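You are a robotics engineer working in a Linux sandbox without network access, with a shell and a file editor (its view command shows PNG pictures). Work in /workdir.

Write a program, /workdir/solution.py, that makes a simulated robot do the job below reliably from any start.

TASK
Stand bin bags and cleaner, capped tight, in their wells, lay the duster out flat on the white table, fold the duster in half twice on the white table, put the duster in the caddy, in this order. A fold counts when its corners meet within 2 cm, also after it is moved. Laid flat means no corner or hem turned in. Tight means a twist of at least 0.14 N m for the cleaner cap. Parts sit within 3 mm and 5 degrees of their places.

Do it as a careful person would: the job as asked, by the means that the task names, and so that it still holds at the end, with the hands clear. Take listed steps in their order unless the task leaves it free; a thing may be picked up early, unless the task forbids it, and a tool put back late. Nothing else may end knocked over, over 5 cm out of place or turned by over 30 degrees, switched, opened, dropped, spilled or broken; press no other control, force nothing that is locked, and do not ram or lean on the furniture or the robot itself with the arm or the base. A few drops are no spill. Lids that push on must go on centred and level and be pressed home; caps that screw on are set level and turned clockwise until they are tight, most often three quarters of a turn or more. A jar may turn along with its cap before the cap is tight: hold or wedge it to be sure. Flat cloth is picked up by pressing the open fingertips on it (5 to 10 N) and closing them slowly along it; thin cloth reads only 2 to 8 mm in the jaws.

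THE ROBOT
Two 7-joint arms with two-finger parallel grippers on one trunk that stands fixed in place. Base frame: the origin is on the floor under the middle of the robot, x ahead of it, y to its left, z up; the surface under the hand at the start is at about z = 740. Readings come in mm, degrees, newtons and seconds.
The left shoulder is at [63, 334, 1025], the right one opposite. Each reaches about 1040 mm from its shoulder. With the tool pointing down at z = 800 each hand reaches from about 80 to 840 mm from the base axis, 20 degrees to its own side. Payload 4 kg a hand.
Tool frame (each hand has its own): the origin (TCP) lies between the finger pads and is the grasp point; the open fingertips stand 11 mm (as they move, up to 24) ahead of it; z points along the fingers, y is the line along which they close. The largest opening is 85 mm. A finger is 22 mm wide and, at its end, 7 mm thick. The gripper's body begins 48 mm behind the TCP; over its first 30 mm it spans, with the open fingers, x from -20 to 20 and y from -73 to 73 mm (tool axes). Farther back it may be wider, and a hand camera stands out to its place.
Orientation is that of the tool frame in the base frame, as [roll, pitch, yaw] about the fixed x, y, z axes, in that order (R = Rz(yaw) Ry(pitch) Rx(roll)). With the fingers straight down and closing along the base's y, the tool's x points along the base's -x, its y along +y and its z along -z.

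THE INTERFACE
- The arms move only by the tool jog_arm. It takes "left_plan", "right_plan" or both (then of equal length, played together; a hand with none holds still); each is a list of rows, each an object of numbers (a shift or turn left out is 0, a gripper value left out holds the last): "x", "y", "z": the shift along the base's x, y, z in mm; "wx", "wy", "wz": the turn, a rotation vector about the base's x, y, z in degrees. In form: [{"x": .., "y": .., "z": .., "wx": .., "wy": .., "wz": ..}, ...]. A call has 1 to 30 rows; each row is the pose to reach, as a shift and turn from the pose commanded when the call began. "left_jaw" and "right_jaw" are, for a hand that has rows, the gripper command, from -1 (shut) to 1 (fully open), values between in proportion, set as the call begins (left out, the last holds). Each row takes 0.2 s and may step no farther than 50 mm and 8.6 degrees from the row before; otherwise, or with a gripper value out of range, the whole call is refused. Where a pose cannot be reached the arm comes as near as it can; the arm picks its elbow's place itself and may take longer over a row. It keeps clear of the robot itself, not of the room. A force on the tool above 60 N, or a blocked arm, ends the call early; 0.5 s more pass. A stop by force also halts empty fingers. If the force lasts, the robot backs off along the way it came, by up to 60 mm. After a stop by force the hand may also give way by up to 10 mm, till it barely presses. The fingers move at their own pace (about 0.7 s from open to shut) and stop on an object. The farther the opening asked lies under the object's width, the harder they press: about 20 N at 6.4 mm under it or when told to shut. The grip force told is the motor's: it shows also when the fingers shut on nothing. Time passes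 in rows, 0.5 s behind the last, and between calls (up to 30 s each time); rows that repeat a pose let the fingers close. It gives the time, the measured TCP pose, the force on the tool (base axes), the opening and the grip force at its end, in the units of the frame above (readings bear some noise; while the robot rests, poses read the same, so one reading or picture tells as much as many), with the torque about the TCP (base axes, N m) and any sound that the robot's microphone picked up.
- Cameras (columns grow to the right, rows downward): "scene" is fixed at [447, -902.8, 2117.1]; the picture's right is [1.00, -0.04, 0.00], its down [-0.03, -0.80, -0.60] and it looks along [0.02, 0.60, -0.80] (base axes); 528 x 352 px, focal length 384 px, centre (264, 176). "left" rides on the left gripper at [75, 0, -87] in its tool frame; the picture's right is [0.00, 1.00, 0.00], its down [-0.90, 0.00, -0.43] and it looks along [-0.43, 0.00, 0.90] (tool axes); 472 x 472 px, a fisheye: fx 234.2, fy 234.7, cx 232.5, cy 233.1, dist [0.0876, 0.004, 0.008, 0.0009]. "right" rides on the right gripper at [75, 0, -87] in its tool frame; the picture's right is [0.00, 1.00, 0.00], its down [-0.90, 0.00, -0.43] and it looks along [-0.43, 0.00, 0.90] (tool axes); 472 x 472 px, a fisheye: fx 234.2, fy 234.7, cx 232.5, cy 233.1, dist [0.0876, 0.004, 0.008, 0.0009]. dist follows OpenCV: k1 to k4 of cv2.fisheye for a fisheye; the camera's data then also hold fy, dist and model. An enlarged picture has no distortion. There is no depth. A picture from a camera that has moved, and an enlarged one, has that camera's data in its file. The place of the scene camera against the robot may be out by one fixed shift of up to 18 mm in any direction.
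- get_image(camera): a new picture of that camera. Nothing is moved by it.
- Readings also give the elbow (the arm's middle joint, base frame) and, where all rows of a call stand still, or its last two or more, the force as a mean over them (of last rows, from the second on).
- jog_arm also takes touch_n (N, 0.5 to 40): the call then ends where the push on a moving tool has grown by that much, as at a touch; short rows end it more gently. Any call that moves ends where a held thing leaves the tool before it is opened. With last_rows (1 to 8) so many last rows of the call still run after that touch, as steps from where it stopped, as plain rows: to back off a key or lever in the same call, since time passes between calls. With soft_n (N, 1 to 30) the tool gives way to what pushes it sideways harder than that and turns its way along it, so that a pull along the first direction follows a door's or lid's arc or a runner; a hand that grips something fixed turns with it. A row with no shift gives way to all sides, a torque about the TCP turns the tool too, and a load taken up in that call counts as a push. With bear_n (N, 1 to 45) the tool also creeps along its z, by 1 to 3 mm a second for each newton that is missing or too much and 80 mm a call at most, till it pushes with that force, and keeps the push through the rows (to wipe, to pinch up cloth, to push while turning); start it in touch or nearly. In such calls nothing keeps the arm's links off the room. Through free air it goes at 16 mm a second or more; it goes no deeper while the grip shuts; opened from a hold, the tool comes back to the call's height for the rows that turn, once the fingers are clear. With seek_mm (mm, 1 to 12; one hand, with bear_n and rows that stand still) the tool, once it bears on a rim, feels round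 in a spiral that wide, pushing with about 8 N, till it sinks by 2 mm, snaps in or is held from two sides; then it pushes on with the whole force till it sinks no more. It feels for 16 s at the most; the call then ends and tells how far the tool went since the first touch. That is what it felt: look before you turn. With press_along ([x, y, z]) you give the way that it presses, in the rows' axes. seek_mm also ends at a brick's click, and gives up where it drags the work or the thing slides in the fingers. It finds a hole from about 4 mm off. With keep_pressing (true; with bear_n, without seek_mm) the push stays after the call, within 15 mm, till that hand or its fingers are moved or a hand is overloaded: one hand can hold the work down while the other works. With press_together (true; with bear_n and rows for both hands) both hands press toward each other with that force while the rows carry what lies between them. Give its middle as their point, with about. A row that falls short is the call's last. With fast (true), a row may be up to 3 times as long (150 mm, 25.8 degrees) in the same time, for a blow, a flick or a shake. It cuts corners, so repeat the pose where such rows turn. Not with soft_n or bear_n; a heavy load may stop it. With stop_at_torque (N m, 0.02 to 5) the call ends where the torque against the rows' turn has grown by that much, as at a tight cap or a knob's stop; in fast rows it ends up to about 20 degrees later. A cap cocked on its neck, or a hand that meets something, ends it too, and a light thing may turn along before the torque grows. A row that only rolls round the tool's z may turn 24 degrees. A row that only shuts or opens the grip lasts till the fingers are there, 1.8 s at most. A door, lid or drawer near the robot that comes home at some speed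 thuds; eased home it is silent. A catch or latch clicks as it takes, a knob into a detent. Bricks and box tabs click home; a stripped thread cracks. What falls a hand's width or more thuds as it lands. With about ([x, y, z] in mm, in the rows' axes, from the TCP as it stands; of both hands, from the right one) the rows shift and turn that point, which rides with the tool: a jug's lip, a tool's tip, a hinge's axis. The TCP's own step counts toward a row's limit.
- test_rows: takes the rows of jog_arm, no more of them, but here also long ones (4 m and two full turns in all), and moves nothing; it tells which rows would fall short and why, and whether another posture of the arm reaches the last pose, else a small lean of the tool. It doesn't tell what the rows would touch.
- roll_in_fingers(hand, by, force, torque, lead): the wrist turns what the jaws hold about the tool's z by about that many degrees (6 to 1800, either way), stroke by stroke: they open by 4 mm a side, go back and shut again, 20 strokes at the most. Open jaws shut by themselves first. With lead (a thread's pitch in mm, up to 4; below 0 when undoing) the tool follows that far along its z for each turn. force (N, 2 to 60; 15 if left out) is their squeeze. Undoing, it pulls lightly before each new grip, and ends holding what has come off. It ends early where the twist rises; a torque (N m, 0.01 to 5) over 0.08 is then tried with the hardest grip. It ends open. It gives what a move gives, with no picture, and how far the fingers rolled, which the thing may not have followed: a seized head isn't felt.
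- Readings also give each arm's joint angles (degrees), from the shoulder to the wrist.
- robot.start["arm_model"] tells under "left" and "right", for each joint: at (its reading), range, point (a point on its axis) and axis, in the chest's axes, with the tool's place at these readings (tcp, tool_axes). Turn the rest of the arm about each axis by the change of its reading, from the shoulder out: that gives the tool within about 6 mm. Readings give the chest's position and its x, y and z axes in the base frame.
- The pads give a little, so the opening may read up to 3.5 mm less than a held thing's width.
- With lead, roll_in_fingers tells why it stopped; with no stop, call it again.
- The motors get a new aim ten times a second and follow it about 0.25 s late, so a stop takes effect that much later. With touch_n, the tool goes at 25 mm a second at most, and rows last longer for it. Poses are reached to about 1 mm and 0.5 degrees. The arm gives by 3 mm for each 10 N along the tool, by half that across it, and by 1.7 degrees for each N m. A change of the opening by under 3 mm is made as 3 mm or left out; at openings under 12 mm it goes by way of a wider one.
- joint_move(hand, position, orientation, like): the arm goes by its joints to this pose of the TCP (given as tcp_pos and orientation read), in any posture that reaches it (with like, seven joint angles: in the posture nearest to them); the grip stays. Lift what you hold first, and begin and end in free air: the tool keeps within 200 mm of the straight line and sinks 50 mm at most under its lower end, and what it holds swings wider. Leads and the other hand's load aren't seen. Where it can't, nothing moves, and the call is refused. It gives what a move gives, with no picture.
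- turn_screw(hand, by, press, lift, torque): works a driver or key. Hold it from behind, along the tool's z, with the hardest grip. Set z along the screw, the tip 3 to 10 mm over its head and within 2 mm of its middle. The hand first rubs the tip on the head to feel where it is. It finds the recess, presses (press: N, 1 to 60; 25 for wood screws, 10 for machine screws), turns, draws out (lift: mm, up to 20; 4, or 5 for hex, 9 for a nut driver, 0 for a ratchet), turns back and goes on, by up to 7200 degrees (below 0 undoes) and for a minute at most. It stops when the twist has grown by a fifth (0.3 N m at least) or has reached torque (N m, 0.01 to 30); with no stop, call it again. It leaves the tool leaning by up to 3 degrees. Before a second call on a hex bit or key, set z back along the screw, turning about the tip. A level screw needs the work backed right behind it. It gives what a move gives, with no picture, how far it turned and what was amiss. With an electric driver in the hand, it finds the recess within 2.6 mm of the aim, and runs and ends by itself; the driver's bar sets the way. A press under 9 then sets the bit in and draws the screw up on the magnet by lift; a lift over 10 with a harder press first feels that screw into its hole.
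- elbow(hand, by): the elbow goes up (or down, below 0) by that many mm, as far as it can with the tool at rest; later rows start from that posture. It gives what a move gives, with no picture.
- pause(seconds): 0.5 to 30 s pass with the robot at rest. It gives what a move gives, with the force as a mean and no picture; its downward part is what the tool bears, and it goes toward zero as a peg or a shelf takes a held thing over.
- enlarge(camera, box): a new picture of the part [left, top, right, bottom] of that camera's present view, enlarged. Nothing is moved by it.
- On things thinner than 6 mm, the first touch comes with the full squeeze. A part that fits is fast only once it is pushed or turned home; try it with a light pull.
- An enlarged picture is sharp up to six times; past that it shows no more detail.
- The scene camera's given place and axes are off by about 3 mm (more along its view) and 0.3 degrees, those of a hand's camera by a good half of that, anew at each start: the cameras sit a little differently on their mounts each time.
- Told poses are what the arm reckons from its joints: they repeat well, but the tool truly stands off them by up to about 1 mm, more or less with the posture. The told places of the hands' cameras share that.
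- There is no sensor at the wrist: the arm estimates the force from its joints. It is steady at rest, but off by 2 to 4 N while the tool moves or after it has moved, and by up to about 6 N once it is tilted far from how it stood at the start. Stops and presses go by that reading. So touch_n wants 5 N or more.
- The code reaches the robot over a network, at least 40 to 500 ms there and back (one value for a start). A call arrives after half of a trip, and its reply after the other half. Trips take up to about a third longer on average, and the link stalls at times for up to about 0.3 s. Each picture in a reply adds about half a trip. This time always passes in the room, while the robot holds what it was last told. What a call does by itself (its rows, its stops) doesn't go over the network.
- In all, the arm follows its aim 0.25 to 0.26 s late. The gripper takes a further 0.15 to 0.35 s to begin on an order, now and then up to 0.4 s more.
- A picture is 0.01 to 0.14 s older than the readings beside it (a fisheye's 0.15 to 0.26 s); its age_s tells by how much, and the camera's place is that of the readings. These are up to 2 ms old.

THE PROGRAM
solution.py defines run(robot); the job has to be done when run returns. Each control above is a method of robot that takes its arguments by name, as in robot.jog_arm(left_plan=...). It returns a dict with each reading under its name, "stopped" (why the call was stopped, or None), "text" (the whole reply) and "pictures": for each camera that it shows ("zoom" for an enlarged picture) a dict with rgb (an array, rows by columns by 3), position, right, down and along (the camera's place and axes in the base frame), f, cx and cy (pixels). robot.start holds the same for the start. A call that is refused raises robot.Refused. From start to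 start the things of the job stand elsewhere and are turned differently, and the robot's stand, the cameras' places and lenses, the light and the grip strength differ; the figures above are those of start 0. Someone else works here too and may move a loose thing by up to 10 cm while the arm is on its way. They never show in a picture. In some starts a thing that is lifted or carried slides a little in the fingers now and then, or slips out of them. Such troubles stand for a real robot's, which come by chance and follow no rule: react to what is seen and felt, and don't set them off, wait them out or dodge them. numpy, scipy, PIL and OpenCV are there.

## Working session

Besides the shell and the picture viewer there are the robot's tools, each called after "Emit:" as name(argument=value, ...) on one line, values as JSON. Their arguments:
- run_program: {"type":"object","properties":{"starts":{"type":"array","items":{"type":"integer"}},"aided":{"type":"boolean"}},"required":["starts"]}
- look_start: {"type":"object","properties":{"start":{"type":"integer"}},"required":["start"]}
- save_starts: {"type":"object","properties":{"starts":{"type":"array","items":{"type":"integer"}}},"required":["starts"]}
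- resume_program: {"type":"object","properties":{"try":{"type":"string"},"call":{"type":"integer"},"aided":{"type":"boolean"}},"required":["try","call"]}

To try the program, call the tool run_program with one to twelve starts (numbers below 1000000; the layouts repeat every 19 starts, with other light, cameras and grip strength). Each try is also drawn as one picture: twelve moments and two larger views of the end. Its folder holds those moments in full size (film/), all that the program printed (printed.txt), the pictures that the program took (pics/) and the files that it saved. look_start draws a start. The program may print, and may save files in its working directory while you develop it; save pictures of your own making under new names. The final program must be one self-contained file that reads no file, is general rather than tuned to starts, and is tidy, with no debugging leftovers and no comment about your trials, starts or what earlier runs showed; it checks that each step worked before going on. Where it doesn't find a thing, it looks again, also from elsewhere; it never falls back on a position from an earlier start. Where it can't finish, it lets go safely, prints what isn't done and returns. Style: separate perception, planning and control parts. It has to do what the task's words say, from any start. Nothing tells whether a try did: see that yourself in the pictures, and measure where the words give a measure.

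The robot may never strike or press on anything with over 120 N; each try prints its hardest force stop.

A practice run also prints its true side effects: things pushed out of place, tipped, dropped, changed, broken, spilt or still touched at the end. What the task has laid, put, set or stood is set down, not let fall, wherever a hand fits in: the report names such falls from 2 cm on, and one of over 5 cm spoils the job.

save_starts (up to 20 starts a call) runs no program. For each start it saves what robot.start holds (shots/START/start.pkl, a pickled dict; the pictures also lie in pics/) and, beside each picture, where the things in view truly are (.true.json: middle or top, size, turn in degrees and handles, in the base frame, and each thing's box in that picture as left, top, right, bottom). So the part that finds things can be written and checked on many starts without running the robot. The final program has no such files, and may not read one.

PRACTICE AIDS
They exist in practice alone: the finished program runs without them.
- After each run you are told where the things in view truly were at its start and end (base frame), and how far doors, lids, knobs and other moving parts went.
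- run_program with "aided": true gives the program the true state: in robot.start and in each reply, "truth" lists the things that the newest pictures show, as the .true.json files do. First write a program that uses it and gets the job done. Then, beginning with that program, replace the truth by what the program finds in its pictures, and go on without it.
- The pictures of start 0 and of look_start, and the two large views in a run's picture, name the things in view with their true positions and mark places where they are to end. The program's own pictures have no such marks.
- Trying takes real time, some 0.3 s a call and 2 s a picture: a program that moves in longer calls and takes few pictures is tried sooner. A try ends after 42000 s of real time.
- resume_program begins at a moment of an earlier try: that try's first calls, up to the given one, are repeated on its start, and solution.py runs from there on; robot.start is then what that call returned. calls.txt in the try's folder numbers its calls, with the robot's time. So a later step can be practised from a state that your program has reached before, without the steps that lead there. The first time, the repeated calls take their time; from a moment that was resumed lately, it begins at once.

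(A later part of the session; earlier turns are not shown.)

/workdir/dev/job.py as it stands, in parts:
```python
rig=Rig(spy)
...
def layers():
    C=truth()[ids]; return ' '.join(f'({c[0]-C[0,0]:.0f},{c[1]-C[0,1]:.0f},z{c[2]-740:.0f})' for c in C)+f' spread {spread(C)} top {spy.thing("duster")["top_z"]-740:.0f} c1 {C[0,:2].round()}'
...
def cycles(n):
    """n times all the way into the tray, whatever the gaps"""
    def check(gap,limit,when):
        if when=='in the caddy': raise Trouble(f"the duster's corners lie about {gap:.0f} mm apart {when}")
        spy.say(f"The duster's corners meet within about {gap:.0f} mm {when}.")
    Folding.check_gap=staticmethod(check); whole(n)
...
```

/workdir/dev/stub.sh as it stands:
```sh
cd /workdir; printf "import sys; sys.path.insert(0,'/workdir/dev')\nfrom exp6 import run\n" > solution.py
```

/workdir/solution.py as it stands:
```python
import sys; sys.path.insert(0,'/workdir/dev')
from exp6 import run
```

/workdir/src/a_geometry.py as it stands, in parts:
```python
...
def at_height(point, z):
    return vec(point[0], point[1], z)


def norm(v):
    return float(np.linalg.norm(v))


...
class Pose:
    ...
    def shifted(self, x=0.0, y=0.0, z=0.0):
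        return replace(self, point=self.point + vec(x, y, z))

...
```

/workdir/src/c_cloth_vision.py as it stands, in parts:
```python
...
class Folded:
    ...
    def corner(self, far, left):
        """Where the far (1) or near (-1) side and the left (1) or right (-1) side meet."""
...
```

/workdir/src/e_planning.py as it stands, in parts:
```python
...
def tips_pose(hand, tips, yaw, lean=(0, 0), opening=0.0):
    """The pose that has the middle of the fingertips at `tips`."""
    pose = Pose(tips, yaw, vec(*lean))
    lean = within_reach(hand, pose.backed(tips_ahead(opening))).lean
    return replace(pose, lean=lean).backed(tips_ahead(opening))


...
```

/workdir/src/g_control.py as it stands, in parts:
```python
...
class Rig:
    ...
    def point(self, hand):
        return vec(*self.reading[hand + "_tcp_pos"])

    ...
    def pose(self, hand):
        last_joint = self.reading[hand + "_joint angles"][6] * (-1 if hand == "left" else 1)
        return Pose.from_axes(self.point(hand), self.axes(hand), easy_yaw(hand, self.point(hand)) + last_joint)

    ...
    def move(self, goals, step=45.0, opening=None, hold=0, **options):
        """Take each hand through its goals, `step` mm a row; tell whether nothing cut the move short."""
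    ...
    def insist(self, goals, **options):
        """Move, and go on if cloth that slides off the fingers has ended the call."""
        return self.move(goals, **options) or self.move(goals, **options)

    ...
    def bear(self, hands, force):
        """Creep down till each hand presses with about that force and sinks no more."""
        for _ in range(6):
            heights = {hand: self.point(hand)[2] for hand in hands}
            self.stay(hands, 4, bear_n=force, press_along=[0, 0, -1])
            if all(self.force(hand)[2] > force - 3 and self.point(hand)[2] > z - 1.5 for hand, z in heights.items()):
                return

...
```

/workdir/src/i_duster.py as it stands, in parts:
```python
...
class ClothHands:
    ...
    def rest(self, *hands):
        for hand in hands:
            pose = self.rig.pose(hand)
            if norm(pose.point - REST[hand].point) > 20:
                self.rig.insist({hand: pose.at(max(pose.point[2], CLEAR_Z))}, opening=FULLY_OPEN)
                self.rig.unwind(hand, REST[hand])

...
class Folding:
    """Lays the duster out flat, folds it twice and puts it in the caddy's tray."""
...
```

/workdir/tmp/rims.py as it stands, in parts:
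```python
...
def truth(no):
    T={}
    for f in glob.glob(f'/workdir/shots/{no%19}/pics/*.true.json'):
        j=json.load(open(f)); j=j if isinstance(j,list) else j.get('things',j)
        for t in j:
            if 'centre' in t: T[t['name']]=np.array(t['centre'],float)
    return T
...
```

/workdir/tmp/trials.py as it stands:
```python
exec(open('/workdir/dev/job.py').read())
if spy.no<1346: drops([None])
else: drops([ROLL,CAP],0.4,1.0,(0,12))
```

```bash
cd /workdir && cat >> dev/job.py <<'EOF'
def d3():
    C=truth()[ids]; return f' 3D {max(norm(a-b) for a in C for b in C):.0f} dz {np.ptp(C[:,2]):.0f}'
def pat(hands,place,floor,force,opening,yaw,name):
    over=lambda z:tips_pose('right',at_height(place,z),yaw,opening=opening)
    hands.rest('left')
    rig.insist({'right':[rig.pose('right').at(max(rig.point('right')[2],880)),over(860),over(floor+55)]},opening=opening)
    rig.move({'right':over(floor+19)},step=8); rig.bear(['right'],force)
    rig.insist({'right':[rig.pose('right').shifted(z=r) for r in (25,120)]},step=[8,40],hold=2)
    spy.get_image(camera='right'); spy.say('PAT',name,layers()+d3())
def pats(n):
    insp=Folding.inspect
    def g(self,layers_,floor_z=TABLE_Z,corner=(0,0)):
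        f=insp(self,layers_,floor_z,corner)
        if corner==(0,0): return f
        spy.say('PAT','--before tray' if floor_z>TABLE_Z else '--before table',layers()+d3())
        far,left=corner; c=f.corner(far,left); a=-f.ahead*far; b=-f.left*left
        P={'corner8':(c+20*a+22*b,8,0,270),'corner25':(c+20*a+22*b,25,0,270),'inner':(c+45*a+45*b,10,0,270),'middle':(c+75*a+75*b,15,70,270),
           'hemA':(c+80*a+22*b,10,0,270),'hemB':(c+20*a+80*b,10,0,270),'thick':(c+115*a+115*b,15,0,270),'foldA':(c+130*a+25*b,15,0,270),'foldB':(c+22*a+120*b,15,0,270)}
        seq=[['corner8','corner25','middle'],['inner','hemA','hemB','corner8'],['middle','thick','corner8'],['foldA','foldB','corner8']][spy.no%4]
        for k in seq: pat(self.hands,P[k][0],floor_z,*P[k][1:],k)
        return insp(self,layers_,floor_z,corner)
    Folding.inspect=g; cycles(n)
EOF
printf "exec(open('/workdir/dev/job.py').read())\npats(1)\n" > tmp/trials.py; sh dev/stub.sh
```

```text
(no output)
```

Emit:
run_program(starts=[1400,1401,1402,1403,1404,1405,1406,1407,1408,1409,1410,205], aided=true)

```text
start 1400: the program ran to its end; ended at 1350 s after 748 calls; force stops 0; side effects: none; picture: runs/099_start1400/film.png
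truly, at the start (base frame, mm): cleaner bottle middle [380.0, -536.0, 810.0], turned -110.0 degrees; bin bag roll middle [403.0, -365.0, 800.0], turned -36.0 degrees; cleaner cap middle [392.0, -240.0, 750.0], turned 41.0 degrees; duster middle [547.0, 265.0, 760.0], its own corners [[432.0, 217.0, 758.0], [543.0, 175.0, 748.0], [565.0, 231.0, 774.0], [572.0, 414.0, 743.0]], 32% lying open; white table top [590.0, -60.0, 740.0], turned -90.0 degrees; caddy top [570.0, -330.0, 744.0], turned -90.0 degrees; caddy middle [570.0, -370.0, 762.0], turned -90.0 degrees
truly, at the end (base frame, mm): cleaner bottle middle [620.0, -482.0, 814.0], turned 122.0 degrees; bin bag roll middle [514.0, -481.0, 804.0], turned -125.0 degrees; cleaner cap middle [620.0, -482.0, 881.0], turned -96.0 degrees; duster middle [564.0, -333.0, 759.0], its own corners [[502.0, -266.0, 766.0], [515.0, -264.0, 747.0], [510.0, -252.0, 749.0], [504.0, -257.0, 762.0]], 25% lying open; white table top [590.0, -60.0, 740.0], turned -90.0 degrees; caddy top [570.0, -330.0, 744.0], turned -90.0 degrees; caddy middle [570.0, -370.0, 762.0], turned -90.0 degrees

start 1401: the program ran to its end; ended at 1165 s after 594 calls; force stops 0; side effects: none; picture: runs/099_start1401/film.png
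truly, at the start (base frame, mm): cleaner bottle middle [392.0, -381.0, 810.0], turned 66.0 degrees; bin bag roll middle [424.0, -174.0, 800.0], turned -152.0 degrees; cleaner cap middle [429.0, -498.0, 750.0], turned -145.0 degrees; duster middle [524.0, 255.0, 761.0], its own corners [[417.0, 196.0, 764.0], [533.0, 168.0, 749.0], [546.0, 228.0, 775.0], [533.0, 406.0, 743.0]], 32% lying open; white table top [640.0, -10.0, 740.0], turned -90.0 degrees; caddy top [620.0, -280.0, 744.0], turned -90.0 degrees; caddy middle [620.0, -320.0, 762.0], turned -90.0 degrees
truly, at the end (base frame, mm): cleaner bottle middle [669.0, -432.0, 814.0], turned -56.0 degrees; bin bag roll middle [563.0, -432.0, 804.0], turned 89.0 degrees; cleaner cap middle [669.0, -432.0, 881.0], turned 43.0 degrees; duster middle [620.0, -281.0, 758.0], its own corners [[554.0, -202.0, 760.0], [557.0, -210.0, 771.0], [547.0, -220.0, 747.0], [553.0, -208.0, 748.0]], 27% lying open; white table top [640.0, -10.0, 740.0], turned -90.0 degrees; caddy top [618.0, -280.0, 744.0], turned -90.0 degrees; caddy middle [618.0, -320.0, 762.0], turned -90.0 degrees

start 1402: the program ran to its end; ended at 1007 s after 588 calls; force stops 0; side effects: none; picture: runs/099_start1402/film.png
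truly, at the start (base frame, mm): cleaner bottle middle [534.0, -470.0, 810.0], turned 79.0 degrees; bin bag roll middle [508.0, -242.0, 800.0], turned 61.0 degrees; cleaner cap middle [518.0, -24.0, 750.0], turned -141.0 degrees; duster middle [637.0, 404.0, 761.0], its own corners [[525.0, 452.0, 751.0], [625.0, 305.0, 745.0], [634.0, 338.0, 803.0], [678.0, 548.0, 743.0]], 32% lying open; white table top [690.0, 40.0, 740.0], turned -90.0 degrees; caddy top [670.0, -230.0, 744.0], turned -90.0 degrees; caddy middle [670.0, -270.0, 762.0], turned -90.0 degrees
truly, at the end (base frame, mm): cleaner bottle middle [720.0, -382.0, 814.0], turned -27.0 degrees; bin bag roll middle [614.0, -381.0, 804.0], turned -45.0 degrees; cleaner cap middle [720.0, -382.0, 881.0], turned 171.0 degrees; duster middle [675.0, -232.0, 758.0], its own corners [[612.0, -154.0, 759.0], [605.0, -173.0, 766.0], [609.0, -165.0, 747.0], [605.0, -158.0, 752.0]], 27% lying open; white table top [690.0, 40.0, 740.0], turned -90.0 degrees; caddy top [670.0, -230.0, 744.0], turned -90.0 degrees; caddy middle [670.0, -270.0, 762.0], turned -90.0 degrees

start 1403: the program ran to its end; ended at 1370 s after 692 calls; force stops 0; side effects: none; picture: runs/099_start1403/film.png
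truly, at the start (base frame, mm): cleaner bottle middle [455.0, -404.0, 810.0], turned 114.0 degrees; bin bag roll middle [440.0, -482.0, 800.0], turned -100.0 degrees; cleaner cap middle [469.0, -298.0, 750.0], turned 47.0 degrees; duster middle [671.0, 268.0, 761.0], its own corners [[555.0, 311.0, 751.0], [660.0, 168.0, 745.0], [661.0, 194.0, 791.0], [730.0, 407.0, 743.0]], 32% lying open; white table top [690.0, -10.0, 740.0], turned -90.0 degrees; caddy top [670.0, -280.0, 744.0], turned -90.0 degrees; caddy middle [670.0, -320.0, 762.0], turned -90.0 degrees
truly, at the end (base frame, mm): cleaner bottle middle [720.0, -432.0, 814.0], turned -7.0 degrees; bin bag roll middle [614.0, -432.0, 804.0], turned -117.0 degrees; cleaner cap middle [720.0, -432.0, 881.0], turned 11.0 degrees; duster middle [674.0, -280.0, 758.0], its own corners [[606.0, -215.0, 764.0], [609.0, -217.0, 747.0], [614.0, -204.0, 748.0], [608.0, -206.0, 760.0]], 27% lying open; white table top [690.0, -10.0, 740.0], turned -90.0 degrees; caddy top [670.0, -280.0, 744.0], turned -90.0 degrees; caddy middle [670.0, -320.0, 762.0], turned -90.0 degrees

start 1404: the program ran to its end; ended at 1097 s after 544 calls; force stops 0; side effects: none; picture: runs/099_start1404/film.png
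truly, at the start (base frame, mm): cleaner bottle middle [335.0, -302.0, 810.0], turned 12.0 degrees; bin bag roll middle [339.0, -447.0, 800.0], turned 56.0 degrees; cleaner cap middle [339.0, -373.0, 750.0], turned -52.0 degrees; duster middle [461.0, 337.0, 761.0], its own corners [[360.0, 269.0, 757.0], [476.0, 253.0, 748.0], [480.0, 304.0, 792.0], [456.0, 489.0, 743.0]], 31% lying open; white table top [540.0, 40.0, 740.0], turned -90.0 degrees; caddy top [520.0, -230.0, 744.0], turned -90.0 degrees; caddy middle [520.0, -270.0, 762.0], turned -90.0 degrees; order thirteen bag middle [660.0, -700.0, 868.0], turned -87.0 degrees
truly, at the end (base frame, mm): cleaner bottle middle [571.0, -381.0, 814.0], turned -126.0 degrees; bin bag roll middle [465.0, -382.0, 804.0], turned -4.0 degrees; cleaner cap middle [571.0, -381.0, 881.0], turned -134.0 degrees; duster middle [522.0, -235.0, 760.0], its own corners [[462.0, -160.0, 765.0], [461.0, -166.0, 749.0], [467.0, -171.0, 747.0], [453.0, -177.0, 776.0]], 26% lying open; white table top [540.0, 40.0, 740.0], turned -90.0 degrees; caddy top [520.0, -230.0, 744.0], turned -90.0 degrees; caddy middle [520.0, -270.0, 762.0], turned -90.0 degrees; order thirteen bag middle [660.0, -700.0, 868.0], turned -87.0 degrees; rag middle [470.0, -729.0, 752.0], its own corners [[425.0, -664.0, 743.0], [420.0, -675.0, 749.0], [398.0, -680.0, 743.0], [412.0, -669.0, 758.0]], 31% lying open

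start 1405: the program ran to its end; ended at 261 s after 133 calls; force stops 0; side effects: cleaner cap on the floor; picture: runs/099_start1405/film.png
truly, at the start (base frame, mm): cleaner bottle middle [392.0, -294.0, 810.0], turned 120.0 degrees; bin bag roll middle [402.0, -70.0, 800.0], turned -179.0 degrees; cleaner cap middle [363.0, -468.0, 750.0], turned -158.0 degrees; duster middle [605.0, 330.0, 758.0], its own corners [[485.0, 289.0, 763.0], [594.0, 242.0, 748.0], [757.0, 300.0, 753.0], [633.0, 481.0, 743.0]], 39% lying open; white table top [590.0, 40.0, 740.0], turned -90.0 degrees; caddy top [570.0, -230.0, 744.0], turned -90.0 degrees; caddy middle [570.0, -270.0, 762.0], turned -90.0 degrees
truly, at the end (base frame, mm): cleaner bottle middle [399.0, -30.0, 810.0], turned 119.0 degrees; bin bag roll middle [516.0, -381.0, 804.0], turned 62.0 degrees; duster middle [605.0, 330.0, 758.0], its own corners [[485.0, 289.0, 763.0], [594.0, 242.0, 748.0], [757.0, 300.0, 753.0], [633.0, 481.0, 743.0]], 39% lying open; white table top [590.0, 40.0, 740.0], turned -90.0 degrees; caddy top [570.0, -230.0, 744.0], turned -90.0 degrees; caddy middle [570.0, -270.0, 762.0], turned -90.0 degrees

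start 1406: the program ran to its end; ended at 1148 s after 576 calls; force stops 0; side effects: none; picture: runs/099_start1406/film.png
truly, at the start (base frame, mm): cleaner bottle middle [416.0, -391.0, 810.0], turned 164.0 degrees; bin bag roll middle [462.0, -21.0, 800.0], turned -177.0 degrees; cleaner cap middle [428.0, -115.0, 750.0], turned 123.0 degrees; duster middle [631.0, 435.0, 761.0], its own corners [[515.0, 393.0, 761.0], [624.0, 345.0, 748.0], [640.0, 396.0, 794.0], [670.0, 582.0, 743.0]], 31% lying open; white table top [640.0, 90.0, 740.0], turned -90.0 degrees; caddy top [620.0, -180.0, 744.0], turned -90.0 degrees; caddy middle [620.0, -220.0, 762.0], turned -90.0 degrees
truly, at the end (base frame, mm): cleaner bottle middle [670.0, -332.0, 814.0], turned 26.0 degrees; bin bag roll middle [566.0, -332.0, 804.0], turned 47.0 degrees; cleaner cap middle [670.0, -332.0, 881.0], turned -39.0 degrees; duster middle [620.0, -180.0, 758.0], its own corners [[553.0, -98.0, 756.0], [551.0, -112.0, 747.0], [559.0, -114.0, 772.0], [558.0, -107.0, 765.0]], 27% lying open; white table top [640.0, 90.0, 740.0], turned -90.0 degrees; caddy top [620.0, -180.0, 744.0], turned -90.0 degrees; caddy middle [620.0, -220.0, 762.0], turned -90.0 degrees; rag middle [570.0, -679.0, 752.0], its own corners [[525.0, -614.0, 743.0], [520.0, -626.0, 749.0], [498.0, -631.0, 743.0], [512.0, -619.0, 758.0]], 31% lying open

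start 1407: the program ran to its end; ended at 848 s after 486 calls; force stops 0; side effects: none; picture: runs/099_start1407/film.png
truly, at the start (base frame, mm): cleaner bottle middle [336.0, -506.0, 810.0], turned 162.0 degrees; bin bag roll middle [316.0, -121.0, 800.0], turned 118.0 degrees; cleaner cap middle [328.0, -226.0, 750.0], turned -66.0 degrees; duster middle [457.0, 269.0, 761.0], its own corners [[342.0, 227.0, 769.0], [453.0, 182.0, 748.0], [472.0, 230.0, 788.0], [485.0, 421.0, 743.0]], 31% lying open; white table top [540.0, -60.0, 740.0], turned -90.0 degrees; caddy top [520.0, -330.0, 744.0], turned -90.0 degrees; caddy middle [520.0, -370.0, 762.0], turned -90.0 degrees
truly, at the end (base frame, mm): cleaner bottle middle [571.0, -483.0, 814.0], turned 35.0 degrees; bin bag roll middle [465.0, -483.0, 804.0], turned -17.0 degrees; cleaner cap middle [571.0, -483.0, 881.0], turned -122.0 degrees; duster middle [523.0, -332.0, 759.0], its own corners [[465.0, -252.0, 749.0], [457.0, -266.0, 758.0], [452.0, -273.0, 761.0], [468.0, -266.0, 747.0]], 26% lying open; white table top [540.0, -60.0, 740.0], turned -90.0 degrees; caddy top [520.0, -330.0, 744.0], turned -90.0 degrees; caddy middle [520.0, -370.0, 762.0], turned -90.0 degrees
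truly, parts that move: door lever turns from 0 (shut) to 40 (open) degrees: -0 at the start, -0 to -0 on the way, -0 at the end

start 1408: the program ran to its end; ended at 1087 s after 638 calls; force stops 0; side effects: none; picture: runs/099_start1408/film.png
truly, at the start (base frame, mm): cleaner bottle middle [352.0, -329.0, 810.0], turned -67.0 degrees; bin bag roll middle [316.0, -453.0, 800.0], turned 58.0 degrees; cleaner cap middle [359.0, -180.0, 750.0], turned 40.0 degrees; duster middle [439.0, 295.0, 760.0], its own corners [[356.0, 382.0, 752.0], [387.0, 206.0, 746.0], [418.0, 232.0, 792.0], [533.0, 409.0, 743.0]], 34% lying open; white table top [540.0, 40.0, 740.0], turned -90.0 degrees; caddy top [520.0, -230.0, 744.0], turned -90.0 degrees; caddy middle [520.0, -270.0, 762.0], turned -90.0 degrees
truly, at the end (base frame, mm): cleaner bottle middle [570.0, -383.0, 814.0], turned 159.0 degrees; bin bag roll middle [465.0, -383.0, 804.0], turned -2.0 degrees; cleaner cap middle [570.0, -383.0, 881.0], turned -11.0 degrees; duster middle [525.0, -225.0, 760.0], its own corners [[466.0, -158.0, 747.0], [469.0, -152.0, 754.0], [466.0, -148.0, 762.0], [452.0, -168.0, 762.0]], 26% lying open; white table top [540.0, 40.0, 740.0], turned -90.0 degrees; caddy top [520.0, -230.0, 744.0], turned -90.0 degrees; caddy middle [520.0, -270.0, 762.0], turned -90.0 degrees; order thirteen bag middle [660.0, -700.0, 868.0], turned -87.0 degrees; rag middle [470.0, -729.0, 752.0], its own corners [[425.0, -664.0, 743.0], [420.0, -675.0, 749.0], [398.0, -680.0, 743.0], [412.0, -669.0, 758.0]], 31% lying open
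truly, parts that move: door lever turns from 0 (shut) to 40 (open) degrees: -0 at the start, -0 to -0 on the way, -0 at the end

start 1409: the program ran to its end; ended at 978 s after 494 calls; force stops 0; side effects: none; picture: runs/099_start1409/film.png
truly, at the start (base frame, mm): cleaner bottle middle [306.0, -490.0, 810.0], turned -30.0 degrees; bin bag roll middle [300.0, -104.0, 800.0], turned 133.0 degrees; cleaner cap middle [272.0, -233.0, 750.0], turned 137.0 degrees; duster middle [370.0, 335.0, 761.0], its own corners [[269.0, 266.0, 758.0], [385.0, 249.0, 749.0], [390.0, 304.0, 790.0], [366.0, 487.0, 743.0]], 32% lying open; white table top [490.0, 40.0, 740.0], turned -90.0 degrees; caddy top [470.0, -230.0, 744.0], turned -90.0 degrees; caddy middle [470.0, -270.0, 762.0], turned -90.0 degrees
truly, at the end (base frame, mm): cleaner bottle middle [521.0, -382.0, 814.0], turned -165.0 degrees; bin bag roll middle [415.0, -383.0, 804.0], turned -2.0 degrees; cleaner cap middle [521.0, -382.0, 881.0], turned 55.0 degrees; duster middle [477.0, -225.0, 758.0], its own corners [[405.0, -167.0, 747.0], [408.0, -160.0, 752.0], [407.0, -153.0, 760.0], [399.0, -167.0, 764.0]], 27% lying open; white table top [490.0, 40.0, 740.0], turned -90.0 degrees; caddy top [470.0, -230.0, 744.0], turned -90.0 degrees; caddy middle [470.0, -270.0, 762.0], turned -90.0 degrees; order thirteen bag middle [610.0, -700.0, 868.0], turned -87.0 degrees; rag middle [420.0, -729.0, 752.0], its own corners [[375.0, -664.0, 743.0], [370.0, -676.0, 749.0], [348.0, -681.0, 743.0], [362.0, -669.0, 758.0]], 31% lying open
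truly, parts that move: door lever turns from 0 (shut) to 40 (open) degrees: -0 at the start, -0 to -0 on the way, -0 at the end

start 1410: the program ran to its end; ended at 915 s after 540 calls; force stops 0; side effects: none; picture: runs/099_start1410/film.png
truly, at the start (base frame, mm): cleaner bottle middle [441.0, -301.0, 810.0], turned -83.0 degrees; bin bag roll middle [455.0, -72.0, 800.0], turned -163.0 degrees; cleaner cap middle [479.0, -211.0, 750.0], turned 174.0 degrees; duster middle [691.0, 376.0, 760.0], its own corners [[586.0, 439.0, 751.0], [661.0, 276.0, 745.0], [685.0, 309.0, 791.0], [766.0, 504.0, 743.0]], 33% lying open; white table top [690.0, 40.0, 740.0], turned -90.0 degrees; caddy top [670.0, -230.0, 744.0], turned -90.0 degrees; caddy middle [670.0, -270.0, 762.0], turned -90.0 degrees
truly, at the end (base frame, mm): cleaner bottle middle [719.0, -382.0, 814.0], turned 157.0 degrees; bin bag roll middle [616.0, -382.0, 804.0], turned 60.0 degrees; cleaner cap middle [719.0, -382.0, 881.0], turned 44.0 degrees; duster middle [672.0, -237.0, 759.0], its own corners [[610.0, -158.0, 766.0], [613.0, -175.0, 783.0], [605.0, -179.0, 748.0], [599.0, -174.0, 752.0]], 28% lying open; white table top [690.0, 40.0, 740.0], turned -90.0 degrees; caddy top [670.0, -230.0, 744.0], turned -90.0 degrees; caddy middle [670.0, -270.0, 762.0], turned -90.0 degrees

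start 205: the program ran to its end; ended at 756 s after 440 calls; force stops 0; side effects: none; picture: runs/099_start205/film.png
truly, at the start (base frame, mm): cleaner bottle middle [534.0, -470.0, 810.0], turned 79.0 degrees; bin bag roll middle [508.0, -242.0, 800.0], turned 61.0 degrees; cleaner cap middle [518.0, -24.0, 750.0], turned -141.0 degrees; duster middle [636.0, 405.0, 761.0], its own corners [[525.0, 452.0, 751.0], [625.0, 305.0, 745.0], [634.0, 338.0, 803.0], [678.0, 548.0, 743.0]], 32% lying open; white table top [690.0, 40.0, 740.0], turned -90.0 degrees; caddy top [670.0, -230.0, 744.0], turned -90.0 degrees; caddy middle [670.0, -270.0, 762.0], turned -90.0 degrees
truly, at the end (base frame, mm): cleaner bottle middle [720.0, -382.0, 814.0], turned -28.0 degrees; bin bag roll middle [615.0, -382.0, 804.0], turned -44.0 degrees; cleaner cap middle [720.0, -382.0, 881.0], turned 171.0 degrees; duster middle [669.0, -231.0, 759.0], its own corners [[604.0, -162.0, 764.0], [612.0, -165.0, 747.0], [609.0, -153.0, 750.0], [605.0, -156.0, 758.0]], 27% lying open; white table top [690.0, 40.0, 740.0], turned -90.0 degrees; caddy top [670.0, -230.0, 744.0], turned -90.0 degrees; caddy middle [670.0, -270.0, 762.0], turned -90.0 degrees
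```

```bash
cd /workdir; for d in runs/099_*; do echo $d; grep "PAT" $d/log.txt | sed 's/^\[[^]]*\] PAT//; s/c1 \[[^]]*\]//'; done; grep -v "^    c" runs/099_start1405/log.txt | cut -c1-200; grep -B4 -A3 "left the tool" runs/099_start1405/log.txt | cut -c1-260
```

```text
runs/099_start1400
 --before table (0,0,z3) (4,-11,z7) (4,-9,z18) (1,-8,z24) spread 12 top 33  3D 22 dz 21
 corner8 (0,0,z3) (4,-11,z8) (5,-9,z18) (3,-8,z23) spread 12 top 33  3D 22 dz 20
 corner25 (0,0,z3) (4,-11,z8) (5,-10,z18) (4,-8,z24) spread 12 top 33  3D 23 dz 21
 middle (0,0,z3) (4,-11,z8) (4,-8,z18) (5,-6,z24) spread 12 top 32  3D 22 dz 21
 --before tray (0,0,z7) (1,11,z10) (-8,8,z25) (-10,-1,z29) spread 16 top 44  3D 25 dz 22
 corner8 (0,0,z7) (-3,13,z10) (-10,9,z21) (-13,-1,z26) spread 17 top 41  3D 23 dz 19
 corner25 (0,0,z7) (-4,12,z10) (-10,8,z21) (-14,-1,z25) spread 16 top 40  3D 23 dz 18
 middle (0,0,z7) (-5,12,z9) (-11,7,z22) (-13,-2,z26) spread 16 top 40  3D 23 dz 19
runs/099_start1401
 --before table (0,0,z3) (-5,-13,z5) (-6,-25,z21) (-14,-24,z28) spread 28 top 36  3D 37 dz 25
 inner (0,0,z3) (-6,-13,z5) (-6,-26,z16) (-14,-24,z27) spread 28 top 35  3D 37 dz 24
 hemA (0,0,z3) (-6,-13,z5) (-7,-26,z17) (-13,-24,z26) spread 27 top 35  3D 36 dz 23
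 hemB (0,0,z3) (-6,-13,z5) (-6,-26,z16) (-12,-23,z27) spread 27 top 35  3D 35 dz 24
 corner8 (0,0,z3) (-5,-14,z5) (-5,-26,z17) (-12,-24,z28) spread 27 top 35  3D 37 dz 25
 --before tray (0,0,z7) (9,13,z8) (12,19,z20) (14,12,z29) spread 22 top 44  3D 29 dz 22
 inner (0,0,z7) (9,12,z8) (11,19,z18) (12,11,z31) spread 22 top 48  3D 29 dz 24
 hemA (0,0,z7) (7,12,z8) (8,18,z20) (11,10,z32) spread 20 top 41  3D 29 dz 25
 hemB (0,0,z7) (7,12,z8) (8,18,z20) (11,9,z32) spread 20 top 41  3D 29 dz 25
 corner8 (0,0,z7) (6,12,z8) (7,18,z20) (10,10,z31) spread 19 top 40  3D 28 dz 24
runs/099_start1402
 --before table (0,0,z3) (5,-5,z8) (1,-17,z19) (4,-4,z25) spread 17 top 34  3D 23 dz 22
 middle (0,0,z3) (5,-6,z8) (2,-17,z19) (4,-2,z24) spread 17 top 32  3D 23 dz 21
 thick (0,0,z3) (4,-5,z8) (2,-16,z18) (4,0,z24) spread 16 top 31  3D 22 dz 21
 corner8 (0,0,z3) (4,-6,z8) (2,-16,z19) (5,0,z24) spread 16 top 31  3D 23 dz 21
 --before tray (0,0,z7) (-3,7,z12) (4,11,z22) (-2,-6,z26) spread 18 top 43  3D 20 dz 19
 middle (0,0,z7) (-3,7,z12) (5,10,z21) (-2,-7,z26) spread 18 top 44  3D 20 dz 19
 thick (0,0,z7) (-3,7,z12) (4,10,z21) (-2,-8,z26) spread 19 top 44  3D 21 dz 19
 corner8 (0,0,z7) (-4,7,z12) (3,11,z19) (-4,-8,z26) spread 20 top 44  3D 21 dz 19
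runs/099_start1403
 --before table (0,0,z3) (-2,-9,z7) (2,-14,z15) (-1,-12,z20) spread 14 top 34  3D 21 dz 17
 foldA (0,0,z3) (-2,-9,z7) (2,-14,z14) (-1,-12,z20) spread 14 top 34  3D 21 dz 17
 foldB (0,0,z3) (-3,-9,z7) (3,-12,z14) (2,-8,z20) spread 12 top 32  3D 19 dz 17
 corner8 (0,0,z3) (-3,-10,z6) (3,-13,z15) (1,-9,z21) spread 13 top 32  3D 20 dz 18
 --before tray (0,0,z7) (5,12,z10) (0,11,z20) (-4,2,z26) spread 13 top 43  3D 21 dz 19
 foldA (0,0,z7) (5,13,z10) (1,11,z20) (-1,3,z26) spread 14 top 42  3D 20 dz 19
 foldB (0,0,z7) (5,13,z10) (-1,11,z21) (-3,1,z25) spread 14 top 42  3D 21 dz 18
 corner8 (0,0,z7) (5,13,z8) (-1,11,z20) (-3,2,z24) spread 14 top 43  3D 21 dz 17
runs/099_start1404
 --before table (0,0,z3) (7,-6,z8) (1,-13,z15) (9,5,z25) spread 20 top 33  3D 24 dz 22
 corner8 (0,0,z3) (6,-5,z8) (2,-12,z14) (9,5,z25) spread 18 top 29  3D 24 dz 22
 corner25 (0,0,z3) (6,-5,z8) (1,-12,z14) (9,6,z26) spread 20 top 29  3D 25 dz 23
 middle (0,0,z3) (6,-6,z8) (2,-13,z15) (9,5,z27) spread 19 top 30  3D 26 dz 24
 --before tray (0,0,z8) (-4,8,z16) (-6,13,z34) (-14,-4,z43) spread 19 top 48  3D 38 dz 35
 corner8 (0,0,z7) (-6,6,z11) (-6,12,z22) (-16,-4,z36) spread 19 top 45  3D 33 dz 29
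 corner25 (0,0,z7) (-7,4,z9) (-5,11,z19) (-14,-5,z31) spread 18 top 42  3D 28 dz 24
 middle (0,0,z7) (-6,5,z9) (-5,11,z25) (-14,-6,z36) spread 19 top 44  3D 33 dz 29
runs/099_start1405
runs/099_start1406
 --before table (0,0,z4) (3,-8,z12) (2,-3,z23) (-1,-2,z34) spread 9 top 34  3D 30 dz 30
 middle (0,0,z4) (4,-8,z12) (3,-3,z21) (2,-1,z33) spread 9 top 33  3D 29 dz 29
 thick (0,0,z4) (4,-8,z12) (3,-3,z21) (1,-1,z32) spread 9 top 32  3D 28 dz 28
 corner8 (0,0,z4) (4,-9,z11) (5,-4,z19) (2,-1,z31) spread 10 top 32  3D 27 dz 27
 --before tray (0,0,z7) (3,14,z19) (8,6,z26) (10,1,z33) spread 15 top 43  3D 28 dz 26
 middle (0,0,z7) (3,15,z17) (7,6,z25) (9,0,z33) spread 16 top 41  3D 28 dz 26
 thick (0,0,z7) (2,15,z17) (7,6,z25) (8,-1,z32) spread 17 top 41  3D 26 dz 25
 corner8 (0,0,z7) (2,14,z16) (7,5,z25) (8,-2,z32) spread 17 top 41  3D 26 dz 25
runs/099_start1407
 --before table (0,0,z3) (2,-11,z7) (0,-4,z13) (1,-3,z19) spread 11 top 34  3D 16 dz 16
 foldA (0,0,z3) (1,-11,z7) (-1,-4,z13) (1,-2,z19) spread 11 top 34  3D 16 dz 16
 foldB (0,0,z3) (1,-11,z7) (5,-2,z14) (7,2,z20) spread 14 top 34  3D 19 dz 17
 corner8 (0,0,z3) (1,-11,z7) (6,-2,z15) (9,3,z19) spread 16 top 34  3D 20 dz 16
 --before tray (0,0,z7) (-2,15,z10) (-9,1,z18) (-13,-6,z22) spread 24 top 43  3D 27 dz 15
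 foldA (0,0,z7) (-2,15,z9) (-9,1,z17) (-13,-6,z23) spread 24 top 42  3D 28 dz 16
 foldB (0,0,z7) (-2,14,z9) (-10,0,z18) (-14,-8,z22) spread 25 top 40  3D 28 dz 15
 corner8 (0,0,z7) (-3,14,z9) (-11,0,z18) (-16,-7,z21) spread 25 top 41  3D 27 dz 14
runs/099_start1408
 --before table (0,0,z4) (-5,-7,z10) (-2,-12,z18) (4,3,z22) spread 16 top 39  3D 19 dz 18
 corner8 (0,0,z4) (-5,-8,z10) (-1,-13,z18) (6,2,z22) spread 17 top 39  3D 19 dz 18
 corner25 (0,0,z4) (-5,-7,z10) (-1,-12,z18) (7,4,z22) spread 18 top 38  3D 20 dz 18
 middle (0,0,z4) (-5,-7,z10) (-2,-13,z18) (7,4,z22) spread 19 top 37  3D 20 dz 18
 --before tray (0,0,z10) (5,6,z23) (1,9,z32) (-8,-8,z31) spread 19 top 46  3D 24 dz 22
 corner8 (0,0,z7) (6,5,z13) (0,9,z21) (-11,-11,z21) spread 23 top 46  3D 25 dz 14
 corner25 (0,0,z7) (5,6,z13) (0,10,z21) (-14,-11,z20) spread 25 top 44  3D 26 dz 14
 middle (0,0,z7) (3,6,z14) (0,10,z22) (-14,-10,z22) spread 24 top 46  3D 25 dz 15
runs/099_start1409
 --before table (0,0,z3) (-6,-6,z9) (-7,-17,z20) (-3,-16,z25) spread 18 top 40  3D 27 dz 22
 inner (0,0,z4) (-7,-6,z10) (-7,-16,z19) (-3,-15,z24) spread 17 top 40  3D 25 dz 20
 hemA (0,0,z4) (-6,-7,z10) (-6,-17,z19) (-2,-16,z24) spread 18 top 40  3D 26 dz 20
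 hemB (0,0,z4) (-6,-6,z10) (-5,-16,z19) (0,-13,z24) spread 17 top 40  3D 24 dz 20
 corner8 (0,0,z5) (-6,-6,z10) (-5,-17,z18) (0,-14,z23) spread 18 top 40  3D 23 dz 18
 --before tray (0,0,z7) (4,6,z12) (5,13,z20) (-3,2,z25) spread 14 top 44  3D 19 dz 18
 inner (0,0,z7) (4,7,z12) (4,13,z20) (-5,1,z24) spread 15 top 43  3D 19 dz 17
 hemA (0,0,z7) (3,7,z12) (3,14,z21) (-3,1,z25) spread 14 top 39  3D 20 dz 18
 hemB (0,0,z7) (3,7,z12) (3,14,z21) (-4,0,z25) spread 16 top 40  3D 20 dz 18
 corner8 (0,0,z7) (3,7,z12) (2,14,z20) (-6,0,z24) spread 16 top 41  3D 19 dz 17
runs/099_start1410
 --before table (0,0,z3) (6,-3,z7) (4,-16,z14) (-4,0,z43) spread 18 top 43  3D 40 dz 40
 middle (0,0,z3) (7,-3,z7) (7,-15,z13) (-3,1,z43) spread 19 top 43  3D 40 dz 40
 thick (0,0,z3) (6,-3,z7) (6,-15,z13) (-4,2,z42) spread 20 top 42  3D 39 dz 39
 corner8 (0,0,z3) (6,-3,z7) (7,-15,z15) (-4,2,z42) spread 20 top 42  3D 39 dz 39
 --before tray (0,0,z18) (-6,6,z23) (4,21,z37) (9,6,z54) spread 21 top 54  3D 38 dz 36
 middle (0,0,z12) (-6,6,z16) (5,21,z31) (9,4,z48) spread 22 top 48  3D 37 dz 36
 thick (0,0,z11) (-6,6,z15) (4,21,z30) (9,3,z47) spread 21 top 47  3D 37 dz 36
 corner8 (0,0,z8) (-6,5,z12) (5,21,z26) (8,4,z43) spread 22 top 43  3D 36 dz 35
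runs/099_start205
 --before table (0,0,z3) (2,-10,z7) (4,-10,z16) (2,-10,z23) spread 11 top 33  3D 22 dz 20
 inner (0,0,z3) (2,-11,z7) (5,-10,z16) (2,-11,z21) spread 11 top 33  3D 21 dz 18
 hemA (0,0,z3) (2,-10,z7) (5,-9,z16) (3,-9,z21) spread 10 top 33  3D 20 dz 18
 hemB (0,0,z3) (2,-11,z7) (6,-10,z15) (5,-8,z21) spread 12 top 33  3D 20 dz 18
 corner8 (0,0,z3) (2,-11,z7) (6,-9,z15) (6,-8,z23) spread 11 top 33  3D 22 dz 20
 --before tray (0,0,z7) (0,13,z10) (-5,9,z18) (-5,5,z24) spread 13 top 42  3D 18 dz 17
 inner (0,0,z7) (0,12,z10) (-5,8,z19) (-7,4,z25) spread 12 top 44  3D 20 dz 18
 hemA (0,0,z7) (-2,13,z10) (-5,10,z18) (-4,5,z24) spread 13 top 41  3D 18 dz 17
 hemB (0,0,z7) (-3,12,z10) (-6,8,z19) (-7,3,z25) spread 12 top 40  3D 20 dz 18
 corner8 (0,0,z7) (-3,12,z10) (-7,9,z18) (-8,3,z24) spread 12 top 40  3D 19 dz 17
[30 t=66 r=55] Done: find the things.
[53 t=112 r=88] Done: stand the bin bags in their well.
[79 t=168 r=125] Trouble: the cleaner cap has slid in the fingers.
[82 t=174 r=130] Trouble: the cleaner cap is not between the fingers.
[130 t=252 r=192] Trouble: the cleaner cap was not found on the table.
[131 t=254 r=193] Stopped, since the cleaner cap was not found on the table. Not done: cap the cleaner tight; stand the cleaner in its well; lay the duster out, fold it twice and put it in the caddy; 
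[133 t=260 r=196] END (0,0,z23) (109,-47,z8) (272,11,z13) (148,192,z3) spread 272 top 62 c1 [485. 289.]
    c77 t=159.8 jog_arm touch_n=10 |r n=1 p=[362.8,-468.0,765.3] f=[0.0,0.2,1.3] tz=0.17 o=60.1 g=0.1 j=[-21,34,5,128,-10,18,5] # [[485,289,763],[594,242,748],[757,300,753],[633,481,743]] open=0.39 top=802
    c78 t=162.0 jog_arm right_jaw=-1.0 |r n=3 p=[362.6,-468.0,766.1] f=[0.2,0.1,0.9] tz=0.07 o=33.7 g=37.9 j=[-20,34,6,128,-10,19,5] # [[485,289,763],[594,242,748],[757,300,753],[633,481,743]] open=0.39 top=802
    c79 t=167.6 jog_arm  |r n=23 p=[393.3,-105.1,968.1] f=[-1.4,0.4,0.4] tz=0.04 o=31.7 g=1.6 j=[14,20,-26,100,10,62,42] # [[485,289,763],[594,242,748],[757,300,753],[633,481,743]] open=0.39 top=802
[79 t=168 r=125] Trouble: the cleaner cap has slid in the fingers.
    c80 t=168.5 jog_arm  |r n=1 p=[393.3,-105.3,965.5] f=[-0.3,0.3,1.6] tz=0.04 o=0.0 g=31.1 j=[14,20,-26,101,10,62,41] !! heard: thud, thud, thud, thud | stopped in row 1 (right hand): the held thing left the tool; the commanded pose is now the measured one #
    c81 t=172.6 jog_arm  |r n=15 p=[383.2,-175.6,795.6] f=[0.4,-0.1,2.1] tz=0.03 o=0.0 g=30.4 j=[12,33,-19,122,21,28,39] !! heard: thud # [[485,289,763],[594,242,748],[757,300,753],[633,481,743]] open=0.39 top=802
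    c82 t=174.5 jog_arm right_jaw=-0.76 |r n=2 p=[383.3,-175.5,795.9] f=[0.6,-0.1,2.2] tz=0.02 o=9.9 g=0.1 j=[12,33,-19,122,21,28,39] # [[485,289,763],[594,242,748],[757,300,753],[633,481,743]] open=0.39 top=802
[82 t=174 r=130] Trouble: the cleaner cap is not between the fingers.
```

```bash
cd /workdir && cat dev/build.sh && sh dev/build.sh && cmp solution.py tmp/cand_097.py && echo SAME && wc -l solution.py && ls
```

```text
cd /workdir; cat src/*.py > solution.py; python3 -m pyflakes solution.py 2>/dev/null; python3 -c "import solution"; wc -l solution.py
2200 solution.py
SAME
2200 solution.py
dev
mont.py
pics
runs
shots
solution.py
src
start0
tmp
```

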